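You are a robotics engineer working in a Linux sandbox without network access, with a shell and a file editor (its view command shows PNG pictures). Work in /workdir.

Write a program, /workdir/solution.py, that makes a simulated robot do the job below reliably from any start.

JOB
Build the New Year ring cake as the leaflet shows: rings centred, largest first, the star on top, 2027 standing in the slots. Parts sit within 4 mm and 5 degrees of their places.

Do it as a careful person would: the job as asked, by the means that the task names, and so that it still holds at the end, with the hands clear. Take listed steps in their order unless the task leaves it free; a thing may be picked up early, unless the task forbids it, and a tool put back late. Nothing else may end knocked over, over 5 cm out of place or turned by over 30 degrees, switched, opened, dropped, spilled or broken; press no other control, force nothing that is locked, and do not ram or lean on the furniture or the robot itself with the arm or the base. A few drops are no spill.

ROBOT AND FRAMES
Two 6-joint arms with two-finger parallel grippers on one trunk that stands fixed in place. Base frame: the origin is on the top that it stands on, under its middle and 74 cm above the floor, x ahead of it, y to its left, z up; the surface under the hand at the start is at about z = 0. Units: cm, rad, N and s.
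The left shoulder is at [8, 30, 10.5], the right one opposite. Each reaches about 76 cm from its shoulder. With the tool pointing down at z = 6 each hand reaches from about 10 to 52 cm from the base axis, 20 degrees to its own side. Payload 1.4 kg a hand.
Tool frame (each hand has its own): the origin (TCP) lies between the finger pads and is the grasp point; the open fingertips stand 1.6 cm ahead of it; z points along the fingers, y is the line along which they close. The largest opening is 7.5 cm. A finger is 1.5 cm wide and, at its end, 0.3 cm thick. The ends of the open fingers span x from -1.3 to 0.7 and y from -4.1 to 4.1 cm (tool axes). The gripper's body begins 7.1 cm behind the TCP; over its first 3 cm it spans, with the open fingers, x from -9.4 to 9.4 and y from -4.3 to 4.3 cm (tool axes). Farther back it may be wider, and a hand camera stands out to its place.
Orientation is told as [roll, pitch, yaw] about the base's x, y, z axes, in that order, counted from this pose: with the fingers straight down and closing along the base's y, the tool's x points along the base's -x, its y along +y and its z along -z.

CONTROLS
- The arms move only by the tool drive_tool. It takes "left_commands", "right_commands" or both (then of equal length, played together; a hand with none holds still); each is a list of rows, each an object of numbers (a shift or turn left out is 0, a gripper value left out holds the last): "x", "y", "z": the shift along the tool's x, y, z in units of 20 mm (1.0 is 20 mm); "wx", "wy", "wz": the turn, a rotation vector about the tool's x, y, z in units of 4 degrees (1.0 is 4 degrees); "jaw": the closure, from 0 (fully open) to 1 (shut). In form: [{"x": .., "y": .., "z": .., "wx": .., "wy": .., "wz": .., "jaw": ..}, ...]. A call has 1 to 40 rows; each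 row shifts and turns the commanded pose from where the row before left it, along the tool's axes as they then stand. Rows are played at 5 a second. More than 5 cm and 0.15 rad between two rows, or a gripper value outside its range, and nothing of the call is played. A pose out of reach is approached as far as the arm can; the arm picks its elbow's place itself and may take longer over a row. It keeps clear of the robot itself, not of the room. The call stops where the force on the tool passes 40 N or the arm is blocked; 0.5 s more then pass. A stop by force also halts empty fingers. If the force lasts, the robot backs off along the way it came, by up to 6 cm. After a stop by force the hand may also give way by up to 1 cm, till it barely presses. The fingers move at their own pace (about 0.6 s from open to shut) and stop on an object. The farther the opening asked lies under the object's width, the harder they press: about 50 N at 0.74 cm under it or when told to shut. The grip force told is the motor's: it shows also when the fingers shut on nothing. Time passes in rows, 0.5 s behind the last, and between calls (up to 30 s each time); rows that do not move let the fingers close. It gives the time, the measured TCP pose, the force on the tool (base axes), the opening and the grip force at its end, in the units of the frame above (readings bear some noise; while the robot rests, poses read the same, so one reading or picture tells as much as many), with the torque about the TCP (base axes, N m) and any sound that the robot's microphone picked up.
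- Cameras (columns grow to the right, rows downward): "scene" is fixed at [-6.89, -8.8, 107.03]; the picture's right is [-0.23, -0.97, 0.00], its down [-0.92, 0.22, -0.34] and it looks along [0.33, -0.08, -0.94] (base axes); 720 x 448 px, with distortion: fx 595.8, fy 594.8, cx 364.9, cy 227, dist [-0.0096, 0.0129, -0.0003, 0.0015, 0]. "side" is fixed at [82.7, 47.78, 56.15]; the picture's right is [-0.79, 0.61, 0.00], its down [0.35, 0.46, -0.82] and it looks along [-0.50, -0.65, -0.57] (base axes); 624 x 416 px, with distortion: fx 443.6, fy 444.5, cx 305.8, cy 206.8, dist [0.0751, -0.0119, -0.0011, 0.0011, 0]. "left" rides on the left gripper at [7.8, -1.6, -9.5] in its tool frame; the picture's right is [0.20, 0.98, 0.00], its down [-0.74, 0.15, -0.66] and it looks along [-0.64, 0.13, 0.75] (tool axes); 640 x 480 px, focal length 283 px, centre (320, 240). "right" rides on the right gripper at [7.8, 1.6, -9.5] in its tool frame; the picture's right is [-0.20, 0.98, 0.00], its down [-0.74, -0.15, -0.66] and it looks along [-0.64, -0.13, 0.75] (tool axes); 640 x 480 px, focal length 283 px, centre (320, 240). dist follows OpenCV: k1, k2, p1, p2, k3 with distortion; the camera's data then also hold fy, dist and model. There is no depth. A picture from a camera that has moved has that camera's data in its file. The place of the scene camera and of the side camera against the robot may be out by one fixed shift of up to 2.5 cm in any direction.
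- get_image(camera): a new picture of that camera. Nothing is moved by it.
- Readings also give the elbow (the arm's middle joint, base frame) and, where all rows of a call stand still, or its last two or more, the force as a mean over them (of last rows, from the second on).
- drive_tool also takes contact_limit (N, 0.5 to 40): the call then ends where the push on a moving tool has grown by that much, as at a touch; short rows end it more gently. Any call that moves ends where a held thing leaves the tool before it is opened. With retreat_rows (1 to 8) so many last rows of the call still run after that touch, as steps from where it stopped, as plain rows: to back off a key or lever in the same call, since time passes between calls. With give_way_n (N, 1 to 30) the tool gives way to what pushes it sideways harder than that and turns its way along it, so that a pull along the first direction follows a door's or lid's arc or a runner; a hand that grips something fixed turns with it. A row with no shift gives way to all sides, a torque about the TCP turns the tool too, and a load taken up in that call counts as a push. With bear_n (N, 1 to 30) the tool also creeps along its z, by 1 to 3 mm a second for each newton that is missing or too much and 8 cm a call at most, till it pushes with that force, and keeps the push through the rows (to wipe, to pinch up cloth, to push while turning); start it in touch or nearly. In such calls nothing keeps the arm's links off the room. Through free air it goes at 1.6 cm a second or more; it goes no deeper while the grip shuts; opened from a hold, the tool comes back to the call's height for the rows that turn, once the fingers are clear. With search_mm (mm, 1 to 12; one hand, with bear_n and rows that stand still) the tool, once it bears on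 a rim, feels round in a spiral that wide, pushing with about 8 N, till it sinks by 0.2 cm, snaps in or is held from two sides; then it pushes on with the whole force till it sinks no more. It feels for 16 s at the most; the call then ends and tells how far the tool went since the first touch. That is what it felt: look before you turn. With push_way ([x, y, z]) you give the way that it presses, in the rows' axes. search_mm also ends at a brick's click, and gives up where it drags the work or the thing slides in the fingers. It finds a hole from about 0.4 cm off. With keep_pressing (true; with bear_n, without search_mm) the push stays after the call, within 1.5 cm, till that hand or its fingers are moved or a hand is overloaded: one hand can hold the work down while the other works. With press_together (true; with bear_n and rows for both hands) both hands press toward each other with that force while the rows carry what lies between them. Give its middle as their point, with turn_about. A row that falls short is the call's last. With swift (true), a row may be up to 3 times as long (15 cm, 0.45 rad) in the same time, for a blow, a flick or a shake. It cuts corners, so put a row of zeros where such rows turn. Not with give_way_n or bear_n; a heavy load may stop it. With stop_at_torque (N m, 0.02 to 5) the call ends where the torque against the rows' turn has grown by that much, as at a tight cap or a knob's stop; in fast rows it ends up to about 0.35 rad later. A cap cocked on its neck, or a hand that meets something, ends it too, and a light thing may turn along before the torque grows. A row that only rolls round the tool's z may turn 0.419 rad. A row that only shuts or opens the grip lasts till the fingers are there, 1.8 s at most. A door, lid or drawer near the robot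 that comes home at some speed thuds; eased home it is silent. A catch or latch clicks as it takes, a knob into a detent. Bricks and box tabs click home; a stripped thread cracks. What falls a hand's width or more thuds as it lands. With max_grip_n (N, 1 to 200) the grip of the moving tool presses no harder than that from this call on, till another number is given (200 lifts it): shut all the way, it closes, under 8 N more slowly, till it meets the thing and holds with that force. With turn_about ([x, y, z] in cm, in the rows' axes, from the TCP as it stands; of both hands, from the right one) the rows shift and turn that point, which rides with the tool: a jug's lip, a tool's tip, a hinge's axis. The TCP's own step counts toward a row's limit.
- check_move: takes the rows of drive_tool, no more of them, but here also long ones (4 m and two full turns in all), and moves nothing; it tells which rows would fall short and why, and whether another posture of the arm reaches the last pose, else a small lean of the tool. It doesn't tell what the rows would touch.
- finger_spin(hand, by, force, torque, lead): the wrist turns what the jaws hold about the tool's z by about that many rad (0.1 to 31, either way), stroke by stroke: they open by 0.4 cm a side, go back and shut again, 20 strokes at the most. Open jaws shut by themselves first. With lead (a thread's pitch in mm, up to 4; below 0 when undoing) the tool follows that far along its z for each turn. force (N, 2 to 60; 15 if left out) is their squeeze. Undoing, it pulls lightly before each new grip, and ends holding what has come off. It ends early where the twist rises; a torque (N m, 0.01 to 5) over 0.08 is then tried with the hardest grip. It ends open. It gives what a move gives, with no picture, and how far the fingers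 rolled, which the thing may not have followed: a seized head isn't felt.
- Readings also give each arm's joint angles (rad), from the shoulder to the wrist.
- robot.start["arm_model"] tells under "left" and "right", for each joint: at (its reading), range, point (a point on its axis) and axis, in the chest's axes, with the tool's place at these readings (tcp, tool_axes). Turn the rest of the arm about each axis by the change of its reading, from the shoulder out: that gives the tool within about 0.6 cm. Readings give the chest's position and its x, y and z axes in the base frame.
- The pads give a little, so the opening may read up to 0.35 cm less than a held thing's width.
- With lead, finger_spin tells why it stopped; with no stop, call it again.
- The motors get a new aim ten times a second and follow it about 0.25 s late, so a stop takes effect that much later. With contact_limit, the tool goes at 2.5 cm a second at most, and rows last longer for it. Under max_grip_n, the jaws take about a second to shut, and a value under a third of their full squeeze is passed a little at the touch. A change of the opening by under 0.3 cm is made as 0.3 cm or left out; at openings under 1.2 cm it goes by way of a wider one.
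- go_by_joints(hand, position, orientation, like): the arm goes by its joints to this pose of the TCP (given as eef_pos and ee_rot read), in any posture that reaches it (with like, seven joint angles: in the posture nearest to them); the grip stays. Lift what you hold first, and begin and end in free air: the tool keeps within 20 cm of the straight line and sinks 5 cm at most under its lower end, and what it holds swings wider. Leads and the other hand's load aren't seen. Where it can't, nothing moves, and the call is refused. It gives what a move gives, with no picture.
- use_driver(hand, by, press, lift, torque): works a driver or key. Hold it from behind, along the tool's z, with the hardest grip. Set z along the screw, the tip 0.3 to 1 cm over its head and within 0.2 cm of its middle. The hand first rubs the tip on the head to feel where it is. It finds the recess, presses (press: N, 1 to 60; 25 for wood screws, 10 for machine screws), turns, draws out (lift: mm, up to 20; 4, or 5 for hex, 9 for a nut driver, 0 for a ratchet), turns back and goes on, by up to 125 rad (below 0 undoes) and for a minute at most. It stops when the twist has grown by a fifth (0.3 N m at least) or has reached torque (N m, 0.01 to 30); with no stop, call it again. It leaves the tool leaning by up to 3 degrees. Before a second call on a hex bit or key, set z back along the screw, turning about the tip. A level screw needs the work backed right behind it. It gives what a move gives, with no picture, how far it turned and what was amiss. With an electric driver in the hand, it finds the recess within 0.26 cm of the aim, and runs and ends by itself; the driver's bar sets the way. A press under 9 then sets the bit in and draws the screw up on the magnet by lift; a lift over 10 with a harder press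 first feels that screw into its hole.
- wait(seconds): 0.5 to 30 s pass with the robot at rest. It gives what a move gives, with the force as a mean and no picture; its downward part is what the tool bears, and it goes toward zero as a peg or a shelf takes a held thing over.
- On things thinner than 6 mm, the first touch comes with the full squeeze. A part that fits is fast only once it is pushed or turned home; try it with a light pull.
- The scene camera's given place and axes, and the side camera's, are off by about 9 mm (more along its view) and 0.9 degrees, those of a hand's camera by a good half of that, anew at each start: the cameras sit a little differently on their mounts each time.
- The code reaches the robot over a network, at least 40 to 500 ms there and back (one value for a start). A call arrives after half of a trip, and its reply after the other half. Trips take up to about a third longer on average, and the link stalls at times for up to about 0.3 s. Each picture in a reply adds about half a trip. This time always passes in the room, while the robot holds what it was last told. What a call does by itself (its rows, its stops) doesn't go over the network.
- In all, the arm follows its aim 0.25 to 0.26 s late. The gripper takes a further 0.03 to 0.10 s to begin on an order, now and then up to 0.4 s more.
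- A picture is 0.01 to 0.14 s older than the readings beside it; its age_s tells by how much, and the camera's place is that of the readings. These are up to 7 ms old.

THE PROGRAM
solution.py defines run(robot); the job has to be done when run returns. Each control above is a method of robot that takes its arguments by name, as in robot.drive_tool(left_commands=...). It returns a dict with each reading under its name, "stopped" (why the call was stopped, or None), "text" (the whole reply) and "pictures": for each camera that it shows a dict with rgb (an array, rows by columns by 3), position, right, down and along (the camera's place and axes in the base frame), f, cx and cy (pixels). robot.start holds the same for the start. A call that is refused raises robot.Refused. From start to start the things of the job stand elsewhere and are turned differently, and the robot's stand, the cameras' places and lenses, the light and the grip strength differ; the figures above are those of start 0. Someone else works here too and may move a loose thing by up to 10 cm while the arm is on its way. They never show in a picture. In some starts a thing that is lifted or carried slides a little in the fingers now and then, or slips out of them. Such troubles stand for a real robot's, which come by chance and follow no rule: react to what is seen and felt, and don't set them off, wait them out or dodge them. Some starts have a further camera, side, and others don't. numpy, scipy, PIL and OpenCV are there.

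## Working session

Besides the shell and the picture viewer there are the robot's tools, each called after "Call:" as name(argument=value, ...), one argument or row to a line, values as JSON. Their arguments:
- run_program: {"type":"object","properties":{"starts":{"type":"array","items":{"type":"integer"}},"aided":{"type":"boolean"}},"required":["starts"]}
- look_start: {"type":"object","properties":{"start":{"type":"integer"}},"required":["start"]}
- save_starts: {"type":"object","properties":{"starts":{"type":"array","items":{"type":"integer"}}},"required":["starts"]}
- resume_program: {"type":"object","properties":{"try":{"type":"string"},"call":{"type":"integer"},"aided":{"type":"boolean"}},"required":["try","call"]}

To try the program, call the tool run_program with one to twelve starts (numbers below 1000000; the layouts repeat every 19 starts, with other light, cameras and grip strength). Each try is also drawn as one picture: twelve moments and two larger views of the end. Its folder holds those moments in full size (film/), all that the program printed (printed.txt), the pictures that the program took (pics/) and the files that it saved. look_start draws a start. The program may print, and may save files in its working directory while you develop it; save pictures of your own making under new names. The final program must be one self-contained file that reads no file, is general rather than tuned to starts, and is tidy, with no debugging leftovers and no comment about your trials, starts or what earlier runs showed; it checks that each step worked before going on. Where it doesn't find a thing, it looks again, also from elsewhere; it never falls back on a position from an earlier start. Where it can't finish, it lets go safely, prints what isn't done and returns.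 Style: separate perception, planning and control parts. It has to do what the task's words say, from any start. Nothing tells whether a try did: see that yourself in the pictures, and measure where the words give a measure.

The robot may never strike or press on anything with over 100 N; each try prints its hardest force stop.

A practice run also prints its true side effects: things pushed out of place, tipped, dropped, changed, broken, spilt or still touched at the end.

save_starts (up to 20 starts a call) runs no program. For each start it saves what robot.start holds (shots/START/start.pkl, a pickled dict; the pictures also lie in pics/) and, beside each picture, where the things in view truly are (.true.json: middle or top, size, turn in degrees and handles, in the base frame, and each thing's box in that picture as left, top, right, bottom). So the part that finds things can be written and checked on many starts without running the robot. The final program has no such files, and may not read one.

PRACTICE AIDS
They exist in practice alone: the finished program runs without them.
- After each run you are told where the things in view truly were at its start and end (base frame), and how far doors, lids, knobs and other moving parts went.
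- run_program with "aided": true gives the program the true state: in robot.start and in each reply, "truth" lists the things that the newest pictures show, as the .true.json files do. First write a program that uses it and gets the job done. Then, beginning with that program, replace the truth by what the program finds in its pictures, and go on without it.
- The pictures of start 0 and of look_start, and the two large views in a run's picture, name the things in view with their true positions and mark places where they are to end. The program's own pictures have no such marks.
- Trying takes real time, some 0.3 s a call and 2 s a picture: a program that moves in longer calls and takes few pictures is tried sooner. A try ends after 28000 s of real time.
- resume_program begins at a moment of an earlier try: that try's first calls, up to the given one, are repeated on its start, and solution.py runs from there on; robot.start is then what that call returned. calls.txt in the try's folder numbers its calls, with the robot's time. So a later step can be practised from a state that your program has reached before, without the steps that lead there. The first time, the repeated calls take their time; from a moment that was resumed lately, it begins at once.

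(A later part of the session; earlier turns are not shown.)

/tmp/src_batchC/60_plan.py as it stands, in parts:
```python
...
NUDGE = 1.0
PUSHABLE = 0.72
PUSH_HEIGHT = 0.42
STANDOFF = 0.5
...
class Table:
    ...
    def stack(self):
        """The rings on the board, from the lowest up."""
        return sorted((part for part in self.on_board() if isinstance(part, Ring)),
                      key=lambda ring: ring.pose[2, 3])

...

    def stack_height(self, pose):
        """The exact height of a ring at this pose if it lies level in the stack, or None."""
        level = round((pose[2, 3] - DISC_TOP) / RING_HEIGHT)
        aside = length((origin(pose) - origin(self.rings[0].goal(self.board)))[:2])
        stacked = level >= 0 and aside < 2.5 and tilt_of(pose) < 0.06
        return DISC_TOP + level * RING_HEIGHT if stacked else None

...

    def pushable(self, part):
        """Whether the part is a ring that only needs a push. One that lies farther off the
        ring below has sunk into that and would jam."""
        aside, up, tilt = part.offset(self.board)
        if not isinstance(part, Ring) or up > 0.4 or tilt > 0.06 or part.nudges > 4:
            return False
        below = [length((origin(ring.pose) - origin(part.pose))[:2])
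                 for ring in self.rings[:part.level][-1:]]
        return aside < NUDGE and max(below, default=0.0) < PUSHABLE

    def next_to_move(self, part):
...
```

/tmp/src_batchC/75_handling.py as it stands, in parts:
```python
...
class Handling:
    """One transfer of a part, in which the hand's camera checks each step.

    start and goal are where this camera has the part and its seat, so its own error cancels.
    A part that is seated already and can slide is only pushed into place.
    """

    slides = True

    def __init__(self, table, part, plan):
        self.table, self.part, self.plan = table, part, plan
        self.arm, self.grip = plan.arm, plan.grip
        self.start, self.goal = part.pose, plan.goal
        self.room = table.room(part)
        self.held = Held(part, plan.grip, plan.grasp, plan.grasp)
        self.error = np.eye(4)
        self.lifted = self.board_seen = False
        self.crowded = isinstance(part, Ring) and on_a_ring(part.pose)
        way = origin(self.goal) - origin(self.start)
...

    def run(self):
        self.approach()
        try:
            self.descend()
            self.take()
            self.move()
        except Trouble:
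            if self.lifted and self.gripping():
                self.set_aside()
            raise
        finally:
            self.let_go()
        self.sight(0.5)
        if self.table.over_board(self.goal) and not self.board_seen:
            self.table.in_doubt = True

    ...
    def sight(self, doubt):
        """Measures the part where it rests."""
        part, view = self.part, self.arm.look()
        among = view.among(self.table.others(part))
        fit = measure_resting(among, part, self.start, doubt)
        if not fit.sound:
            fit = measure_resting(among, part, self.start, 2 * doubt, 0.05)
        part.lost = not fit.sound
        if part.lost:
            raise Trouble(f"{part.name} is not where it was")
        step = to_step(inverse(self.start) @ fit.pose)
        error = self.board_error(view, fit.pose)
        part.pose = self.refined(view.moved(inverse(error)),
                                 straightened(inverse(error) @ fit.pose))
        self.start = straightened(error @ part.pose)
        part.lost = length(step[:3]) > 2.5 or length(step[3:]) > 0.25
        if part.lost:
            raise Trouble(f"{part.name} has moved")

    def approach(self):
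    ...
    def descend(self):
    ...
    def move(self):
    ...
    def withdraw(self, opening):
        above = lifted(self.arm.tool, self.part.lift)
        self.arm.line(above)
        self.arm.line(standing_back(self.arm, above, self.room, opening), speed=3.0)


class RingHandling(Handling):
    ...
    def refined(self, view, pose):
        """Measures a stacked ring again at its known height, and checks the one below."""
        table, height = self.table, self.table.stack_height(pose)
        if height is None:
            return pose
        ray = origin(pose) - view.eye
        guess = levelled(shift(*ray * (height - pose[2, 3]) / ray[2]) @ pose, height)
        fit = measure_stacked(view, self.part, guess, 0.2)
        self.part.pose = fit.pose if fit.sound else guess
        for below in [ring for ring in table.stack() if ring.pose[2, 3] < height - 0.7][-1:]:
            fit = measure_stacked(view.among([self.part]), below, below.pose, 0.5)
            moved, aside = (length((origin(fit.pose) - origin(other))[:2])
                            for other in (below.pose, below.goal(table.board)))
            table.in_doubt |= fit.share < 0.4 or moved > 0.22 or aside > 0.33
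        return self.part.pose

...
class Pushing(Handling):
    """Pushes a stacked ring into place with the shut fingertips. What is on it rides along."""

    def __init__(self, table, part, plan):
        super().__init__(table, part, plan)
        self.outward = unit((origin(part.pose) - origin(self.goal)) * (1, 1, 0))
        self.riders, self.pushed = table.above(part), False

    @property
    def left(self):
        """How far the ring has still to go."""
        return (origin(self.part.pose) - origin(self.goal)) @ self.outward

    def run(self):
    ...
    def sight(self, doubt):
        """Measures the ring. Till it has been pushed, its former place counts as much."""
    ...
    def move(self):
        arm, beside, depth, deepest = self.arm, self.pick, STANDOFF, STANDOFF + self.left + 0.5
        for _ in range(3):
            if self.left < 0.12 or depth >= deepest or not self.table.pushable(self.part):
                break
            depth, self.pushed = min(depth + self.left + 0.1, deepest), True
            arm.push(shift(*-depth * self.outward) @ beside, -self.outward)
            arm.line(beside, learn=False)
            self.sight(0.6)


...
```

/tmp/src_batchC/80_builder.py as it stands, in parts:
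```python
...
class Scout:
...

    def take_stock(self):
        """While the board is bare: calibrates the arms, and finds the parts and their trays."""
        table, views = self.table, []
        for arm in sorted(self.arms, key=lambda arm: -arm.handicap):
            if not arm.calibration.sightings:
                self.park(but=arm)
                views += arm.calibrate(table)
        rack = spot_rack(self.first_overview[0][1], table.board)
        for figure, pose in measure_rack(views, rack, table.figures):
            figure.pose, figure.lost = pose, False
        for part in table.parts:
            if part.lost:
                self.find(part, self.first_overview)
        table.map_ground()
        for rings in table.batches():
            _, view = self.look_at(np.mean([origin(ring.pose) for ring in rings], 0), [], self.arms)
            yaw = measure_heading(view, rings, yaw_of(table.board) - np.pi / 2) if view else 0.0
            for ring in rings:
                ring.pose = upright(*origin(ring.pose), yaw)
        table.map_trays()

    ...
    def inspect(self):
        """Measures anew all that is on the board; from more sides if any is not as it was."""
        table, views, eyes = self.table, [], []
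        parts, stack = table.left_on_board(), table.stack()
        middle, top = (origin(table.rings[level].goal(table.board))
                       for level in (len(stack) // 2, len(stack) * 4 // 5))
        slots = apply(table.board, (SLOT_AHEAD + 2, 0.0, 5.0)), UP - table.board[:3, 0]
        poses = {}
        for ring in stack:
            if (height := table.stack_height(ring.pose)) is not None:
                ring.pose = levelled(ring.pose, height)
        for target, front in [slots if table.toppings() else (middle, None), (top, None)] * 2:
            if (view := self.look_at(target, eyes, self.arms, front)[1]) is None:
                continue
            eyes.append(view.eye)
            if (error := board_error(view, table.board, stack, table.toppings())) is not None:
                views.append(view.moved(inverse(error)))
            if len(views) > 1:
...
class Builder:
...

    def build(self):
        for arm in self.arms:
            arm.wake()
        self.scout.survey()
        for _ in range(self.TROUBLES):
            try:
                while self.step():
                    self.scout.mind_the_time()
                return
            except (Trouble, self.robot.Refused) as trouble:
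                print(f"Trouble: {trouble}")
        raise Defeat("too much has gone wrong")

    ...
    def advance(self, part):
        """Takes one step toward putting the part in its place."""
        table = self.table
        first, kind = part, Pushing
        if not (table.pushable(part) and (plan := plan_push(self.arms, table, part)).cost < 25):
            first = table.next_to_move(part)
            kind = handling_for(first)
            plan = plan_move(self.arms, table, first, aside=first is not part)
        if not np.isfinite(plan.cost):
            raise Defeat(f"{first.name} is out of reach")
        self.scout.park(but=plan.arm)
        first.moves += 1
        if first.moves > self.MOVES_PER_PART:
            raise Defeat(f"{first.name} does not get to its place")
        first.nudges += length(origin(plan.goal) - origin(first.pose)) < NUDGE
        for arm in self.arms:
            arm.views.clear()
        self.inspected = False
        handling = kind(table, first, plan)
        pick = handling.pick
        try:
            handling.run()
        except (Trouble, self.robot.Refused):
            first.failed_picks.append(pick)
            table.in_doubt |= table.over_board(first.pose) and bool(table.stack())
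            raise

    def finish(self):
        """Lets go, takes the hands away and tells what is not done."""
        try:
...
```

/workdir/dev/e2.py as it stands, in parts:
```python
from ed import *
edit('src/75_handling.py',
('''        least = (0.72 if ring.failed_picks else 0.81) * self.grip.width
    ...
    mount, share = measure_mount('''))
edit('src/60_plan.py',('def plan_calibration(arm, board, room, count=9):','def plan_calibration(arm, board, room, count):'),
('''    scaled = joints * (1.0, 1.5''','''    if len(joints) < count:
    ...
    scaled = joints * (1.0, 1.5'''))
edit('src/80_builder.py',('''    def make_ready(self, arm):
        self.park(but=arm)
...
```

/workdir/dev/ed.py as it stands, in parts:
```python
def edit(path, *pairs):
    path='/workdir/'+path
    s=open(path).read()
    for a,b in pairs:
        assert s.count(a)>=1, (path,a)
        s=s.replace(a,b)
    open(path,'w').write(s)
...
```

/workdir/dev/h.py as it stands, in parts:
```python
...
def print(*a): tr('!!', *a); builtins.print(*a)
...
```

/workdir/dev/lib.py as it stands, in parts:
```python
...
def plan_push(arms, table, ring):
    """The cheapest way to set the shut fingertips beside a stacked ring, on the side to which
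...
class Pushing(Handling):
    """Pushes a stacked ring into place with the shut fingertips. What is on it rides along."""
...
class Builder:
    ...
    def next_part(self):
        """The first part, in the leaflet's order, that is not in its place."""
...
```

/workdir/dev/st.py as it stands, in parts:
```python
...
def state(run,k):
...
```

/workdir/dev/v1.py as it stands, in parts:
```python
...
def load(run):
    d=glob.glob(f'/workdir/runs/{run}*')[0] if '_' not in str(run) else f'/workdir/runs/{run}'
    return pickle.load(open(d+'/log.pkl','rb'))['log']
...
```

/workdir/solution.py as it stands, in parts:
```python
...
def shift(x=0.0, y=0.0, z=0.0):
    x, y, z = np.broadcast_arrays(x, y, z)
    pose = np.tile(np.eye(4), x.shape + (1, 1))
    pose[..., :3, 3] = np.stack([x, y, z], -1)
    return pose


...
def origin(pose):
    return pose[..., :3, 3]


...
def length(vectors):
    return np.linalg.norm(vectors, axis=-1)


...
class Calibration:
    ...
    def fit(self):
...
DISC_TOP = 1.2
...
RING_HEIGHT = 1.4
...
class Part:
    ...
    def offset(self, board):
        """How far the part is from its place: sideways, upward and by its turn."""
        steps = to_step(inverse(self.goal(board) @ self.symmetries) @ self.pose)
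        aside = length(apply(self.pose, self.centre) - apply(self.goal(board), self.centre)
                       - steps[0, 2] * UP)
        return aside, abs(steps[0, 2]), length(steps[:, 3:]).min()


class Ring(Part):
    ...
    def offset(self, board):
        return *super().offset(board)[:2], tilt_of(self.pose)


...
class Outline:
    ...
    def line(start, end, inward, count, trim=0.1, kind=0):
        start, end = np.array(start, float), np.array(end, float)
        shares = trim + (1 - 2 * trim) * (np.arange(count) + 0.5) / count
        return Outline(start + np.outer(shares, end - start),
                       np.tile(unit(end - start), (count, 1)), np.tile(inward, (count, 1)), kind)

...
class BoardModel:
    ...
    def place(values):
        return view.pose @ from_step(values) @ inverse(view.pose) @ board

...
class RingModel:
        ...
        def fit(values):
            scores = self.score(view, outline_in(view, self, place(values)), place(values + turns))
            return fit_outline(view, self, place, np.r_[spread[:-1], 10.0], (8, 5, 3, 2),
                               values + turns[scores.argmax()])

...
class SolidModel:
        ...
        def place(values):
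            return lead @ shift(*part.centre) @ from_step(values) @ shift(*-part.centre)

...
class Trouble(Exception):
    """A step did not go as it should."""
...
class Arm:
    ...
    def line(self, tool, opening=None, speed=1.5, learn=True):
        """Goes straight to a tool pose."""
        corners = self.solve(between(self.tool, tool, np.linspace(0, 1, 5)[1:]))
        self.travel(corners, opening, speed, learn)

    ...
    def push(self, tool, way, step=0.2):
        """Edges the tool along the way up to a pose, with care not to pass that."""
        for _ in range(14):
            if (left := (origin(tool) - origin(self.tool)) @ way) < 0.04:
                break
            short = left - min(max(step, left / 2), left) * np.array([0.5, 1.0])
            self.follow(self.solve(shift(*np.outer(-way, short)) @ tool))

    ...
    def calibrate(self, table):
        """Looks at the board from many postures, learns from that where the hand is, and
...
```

```bash
cd /workdir; python3 - <<'E'
import sys; sys.path.insert(0,'dev')
from ed import edit
edit('src/60_plan.py',
('PUSHABLE = 0.72\n','PUSH_RANGE = 1.4\nLEDGE = 0.72\n'),
('''    def stack_height(self, pose):
        """The exact height of a ring at this pose if it lies level in the stack, or None."""
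        level = round((pose[2, 3] - DISC_TOP) / RING_HEIGHT)
''','''    def stack_height(self, ring, pose):
        """The exact height of the ring at this pose if it lies level in the stack, or None."""
        level = round((pose[2, 3] - DISC_TOP) / RING_HEIGHT)
        level += any(abs(other.pose[2, 3] - DISC_TOP - level * RING_HEIGHT) < 0.3
                     for other in self.stack() if other.level < ring.level)
'''),
('''    def pushable(self, part):
        """Whether the part is a ring that only needs a push. One that lies farther off the
        ring below has sunk into that and would jam."""
        aside, up, tilt = part.offset(self.board)
        if not isinstance(part, Ring) or up > 0.4 or tilt > 0.06 or part.nudges > 4:
            return False
        below = [length((origin(ring.pose) - origin(part.pose))[:2])
                 for ring in self.rings[:part.level][-1:]]
        return aside < NUDGE and max(below, default=0.0) < PUSHABLE
''','''    def overhangs(self, ring):
        """Whether the ring's wall is partly over the hole of the one below, and may catch there."""
        return any(length((origin(below.pose) - origin(ring.pose))[:2]) > LEDGE
                   for below in self.rings[:ring.level][-1:])

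    def pushable(self, part):
        """Whether the part is a ring that is better pushed into its place than taken again."""
        aside, up, tilt = part.offset(self.board)
        return (isinstance(part, Ring) and aside < PUSH_RANGE and up < 0.4 and tilt < 0.06
                and part.nudges < (3 if self.overhangs(part) else 6))
'''))
edit('src/75_handling.py',
('self.table.stack_height(pose)','self.table.stack_height(self.part, pose)'),
('''    def run(self):
        self.approach()
        try:
            self.descend()
            self.move()
        finally:
            self.withdraw(0.0)
        self.sight(0.4)
        self.table.in_doubt |= bool(self.riders) or not self.board_seen
''','''    def run(self):
        overhanging = self.table.overhangs(self.part)
        self.approach()
        try:
            self.descend()
            self.move()
        finally:
            self.withdraw(0.0)
        self.sight(0.4)
        self.table.in_doubt |= bool(self.riders) or overhanging or not self.board_seen
'''),
('''        if not fit.sound:
            raise Trouble(f"{ring.name} is not where it was")
''','''        if fit.share < 0.45 or fit.count < 25:
            raise Trouble(f"{ring.name} is not where it was")
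'''),
('''        arm, beside, depth, deepest = self.arm, self.pick, STANDOFF, STANDOFF + self.left + 0.5
        for _ in range(3):
            if self.left < 0.12 or depth >= deepest or not self.table.pushable(self.part):
                break
            depth, self.pushed = min(depth + self.left + 0.1, deepest), True
            arm.push(shift(*-depth * self.outward) @ beside, -self.outward)
            arm.line(beside, learn=False)
''','''        arm, beside = self.arm, self.pick
        depth, deepest = STANDOFF + 0.1, STANDOFF + self.left + 0.55
        for _ in range(4):
            if self.left < 0.15 or depth > deepest - 0.08:
                break
            depth = min(depth + min(self.left, 0.7), deepest)
            arm.push(shift(*-depth * self.outward) @ beside, -self.outward)
            depth, self.pushed = (origin(beside) - origin(arm.tool)) @ self.outward, True
            arm.line(beside, learn=False)
'''),
('''    slides = True

    def __init__(self, table, part, plan):
        self.table, self.part, self.plan''','''    verb = "Moved"
    slides = True

    def __init__(self, table, part, plan):
        self.table, self.part, self.plan'''),
('''What is on it rides along."""

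''','''What is on it rides along."""

    verb = "Pushed"

'''))
edit('src/80_builder.py',
('table.stack_height(ring.pose)','table.stack_height(ring, ring.pose)'),
('''    def take_stock(self):
        """While the board is bare: calibrates the arms, and finds the parts and their trays."""
        table, views = self.table, []
''','''    def calibrate(self):
        """Calibrates the arms on the bare board; the same views show the figures in their rack."""
        table, views = self.table, []
'''),
('''            figure.pose, figure.lost = pose, False
        for part in table.parts:
''','''            figure.pose, figure.lost = pose, False

    def take_stock(self):
        """Finds the parts and their trays."""
        table = self.table
        self.calibrate()
        for part in table.parts:
'''),
('''        first.nudges += length(origin(plan.goal) - origin(first.pose)) < NUDGE
''','''        first.nudges += kind is Pushing or length(origin(plan.goal) - origin(first.pose)) < NUDGE
'''),
('''bool(table.stack())
            raise
''','''bool(table.stack())
            raise
        self.tell(f"{kind.verb} {first.name} with the {plan.arm.side} hand; "
                  f"it is {first.offset(table.board)[0]:.2f} cm from its place.")
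'''),
('''                print(f"Trouble: {trouble}")
''','''                self.tell(f"Trouble: {trouble}")
'''),
('''    def build(self):
''','''    def tell(self, news):
        print(f"{max(arm.time for arm in self.arms):4.0f} s  {news}")

    def build(self):
'''))
E
dev/build.sh; awk 'length>100' solution.py; python3 -m pyflakes solution.py 2>/dev/null; grep -n "PUSHABLE" solution.py; sed -n '/^def plan_push/,/^def plan_figures/p' solution.py | head -5; cat dev/st.py | head -30; cat dev/q1.py | head -30
```

```text
def plan_push(arms, table, ring):
    """The cheapest way to set the shut fingertips beside a stacked ring, on the side to which
    it lies off. They touch it low on its wall, and the fingers keep clear of what is above."""
    goal, room = ring.goal(table.board), table.room(ring)
    outward = unit((origin(ring.pose) - origin(goal)) * (1, 1, 0))
from v1 import *
import lib
def state(run,k):
    s=pickle.load(open(f'/workdir/runs/{run}/states.pkl','rb'))[k]
    class R: pass
    r=R();r.start=dict(pickle.load(open('/workdir/shots/0/start.pkl','rb')),arm_model=s['model'])
    b=Builder(r);t=b.table
    for p,d in zip(t.parts,s['parts']): vars(p).update(d)
    vars(t).update(s['table']);b.figures=[t.parts[i] for i in s['figures']]
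    for a,d in zip(b.arms,s['arms']): vars(a.calibration).update(d.pop('cal'));vars(a).update(d);a.readings=a.aim
    return b
"plans all layouts from the truth"
from v1 import *
import lib,json,time,multiprocessing as mp
def builder(k):
    class R: pass
    r=R();r.start=pickle.load(open(f'/workdir/shots/{k}/start.pkl','rb'));b=Builder(r);t=b.table
    tt={}
    for f in glob.glob(f'/workdir/shots/{k}/pics/*.true.json'):
        x=json.load(open(f));x=x if isinstance(x,list) else x['things']
        for o in x: tt[(o['name'],tuple(o['centre']),max(o['size']))]=o
    tt=list(tt.values());pose=lambda o,z:upright(*o['centre'][:2],z,np.radians(o['yaw']+90))
    t.board=pose(next(o for o in tt if 'board' in o['name']),0)
    for p in t.rings: p.pose=pose(min((o for o in tt if 'ring' in o['name']),key=lambda o:abs(max(o['size'])-2*p.radius)),.4)@turn('z',-np.pi/2)
    t.star.pose=pose(next(o for o in tt if 'star' in o['name']),.4)
    twos=[o for o in tt if 'two' in o['name']]
    for p in t.figures: p.pose=pose(twos.pop() if p.digit=='2' else next(o for o in tt if {'0':'zero','7':'seven'}[p.digit] in o['name']),.8)
    for p in t.parts: p.lost=False
    t.map_ground();t.map_trays()
    d=[length(origin(a.foot)-origin(t.board)) for a in b.arms]
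    for a,x in zip(b.arms,d): a.handicap=min((x-min(d))/10,2.)
    return b
def clear(plan,p,t):
    a=plan.arm;room=t.room(p);tools=np.array([p.pose@plan.stance@plan.grasp,plan.goal@plan.grasp]);j=a.solve(tools)
    return min(room_for(a,j,room,o)[0].min() for o in (plan.grip.width,plan.grip.width+1.5)),own_clearance(a,j).min()
def job(k):
    b=builder(k);t=b.table;out=[];t0=time.time()
    for n in range(25):
        p=b.next_part()
        if p is None: break
        plan=plan_move(b.arms,t,p);c,o=clear(plan,p,t);tip=tilt_of(plan.stance)
```

```bash
cd /workdir/dev; export OMP_NUM_THREADS=1; cat > z1.py <<'E'
from st import *
for run,tm in (('057_start413',456),('057_start414',503),('057_start401',751),('057_start410',480),('057_start411',300)):
    S=pickle.load(open(f'/workdir/runs/{run}/states.pkl','rb'));k=int(np.argmin([abs(s['time']-tm) for s in S]))
    b=state(run,k);t=b.table;p=b.next_part()
    print(run,k,S[k]['call'],p.name,p.offset(t.board),t.pushable(p),t.overhangs(p),[t.stack_height(r,r.pose) for r in t.stack()],t.stack_height(t.stack()[-1],shift(z=-1.2)@t.stack()[-1].pose))
    if t.pushable(p): print('  push cost',plan_push(b.arms,t,p).cost)
    b.tell(f"{Pushing.verb} {p.name}; it is {p.offset(t.board)[0]:.2f}")
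E
python3 z1.py; cd ..; rm -rf /tmp/src_D; cp -r src /tmp/src_D; cmp solution.py dev/lib.py; df -h /workdir /tmp | cat
```

```text
057_start413 8 250 the 12.4 cm ring (np.float64(0.7706005353388391), np.float64(0.0), np.float64(0.0)) True True [1.2, 2.5999999999999996, 4.0, 5.3999999999999995, 6.8] 6.8
  push cost 1.0693817647172281
   0 s  Pushed the 12.4 cm ring; it is 0.77
057_start414 10 270 the 11.2 cm ring (np.float64(1.1308865521791682), np.float64(0.0), np.float64(0.0)) True True [1.2, 2.5999999999999996, 4.0, 5.3999999999999995, 6.8, 8.2] 8.2
  push cost 0.31002524489982186
   0 s  Pushed the 11.2 cm ring; it is 1.13
057_start401 14 436 the 7.6 cm ring (np.float64(0.7588720548237973), np.float64(0.0), np.float64(0.0)) True True [1.2, 2.5999999999999996, 4.0, 5.3999999999999995, 6.8, 8.2, 9.599999999999998, 10.999999999999998] 10.999999999999998
  push cost 0.36196038219107773
   0 s  Pushed the 7.6 cm ring; it is 0.76
057_start410 5 198 the 13.6 cm ring (np.float64(0.5704441034129065), np.float64(0.0), np.float64(0.0)) True False [1.2, 2.5999999999999996, 4.0] 4.0
  push cost 2.5457899592311133
   0 s  Pushed the 13.6 cm ring; it is 0.57
057_start411 4 125 the 16.0 cm ring (np.float64(0.555387799727798), np.float64(0.0), np.float64(0.0)) True False [1.2, 2.5999999999999996] 2.5999999999999996
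  push cost 2.3576369265039436
   0 s  Pushed the 16.0 cm ring; it is 0.56
Filesystem      Size  Used Avail Use% Mounted on
/dev/vda        252G   14G   68G  17% /
/dev/vda        252G   14G   68G  17% /
```

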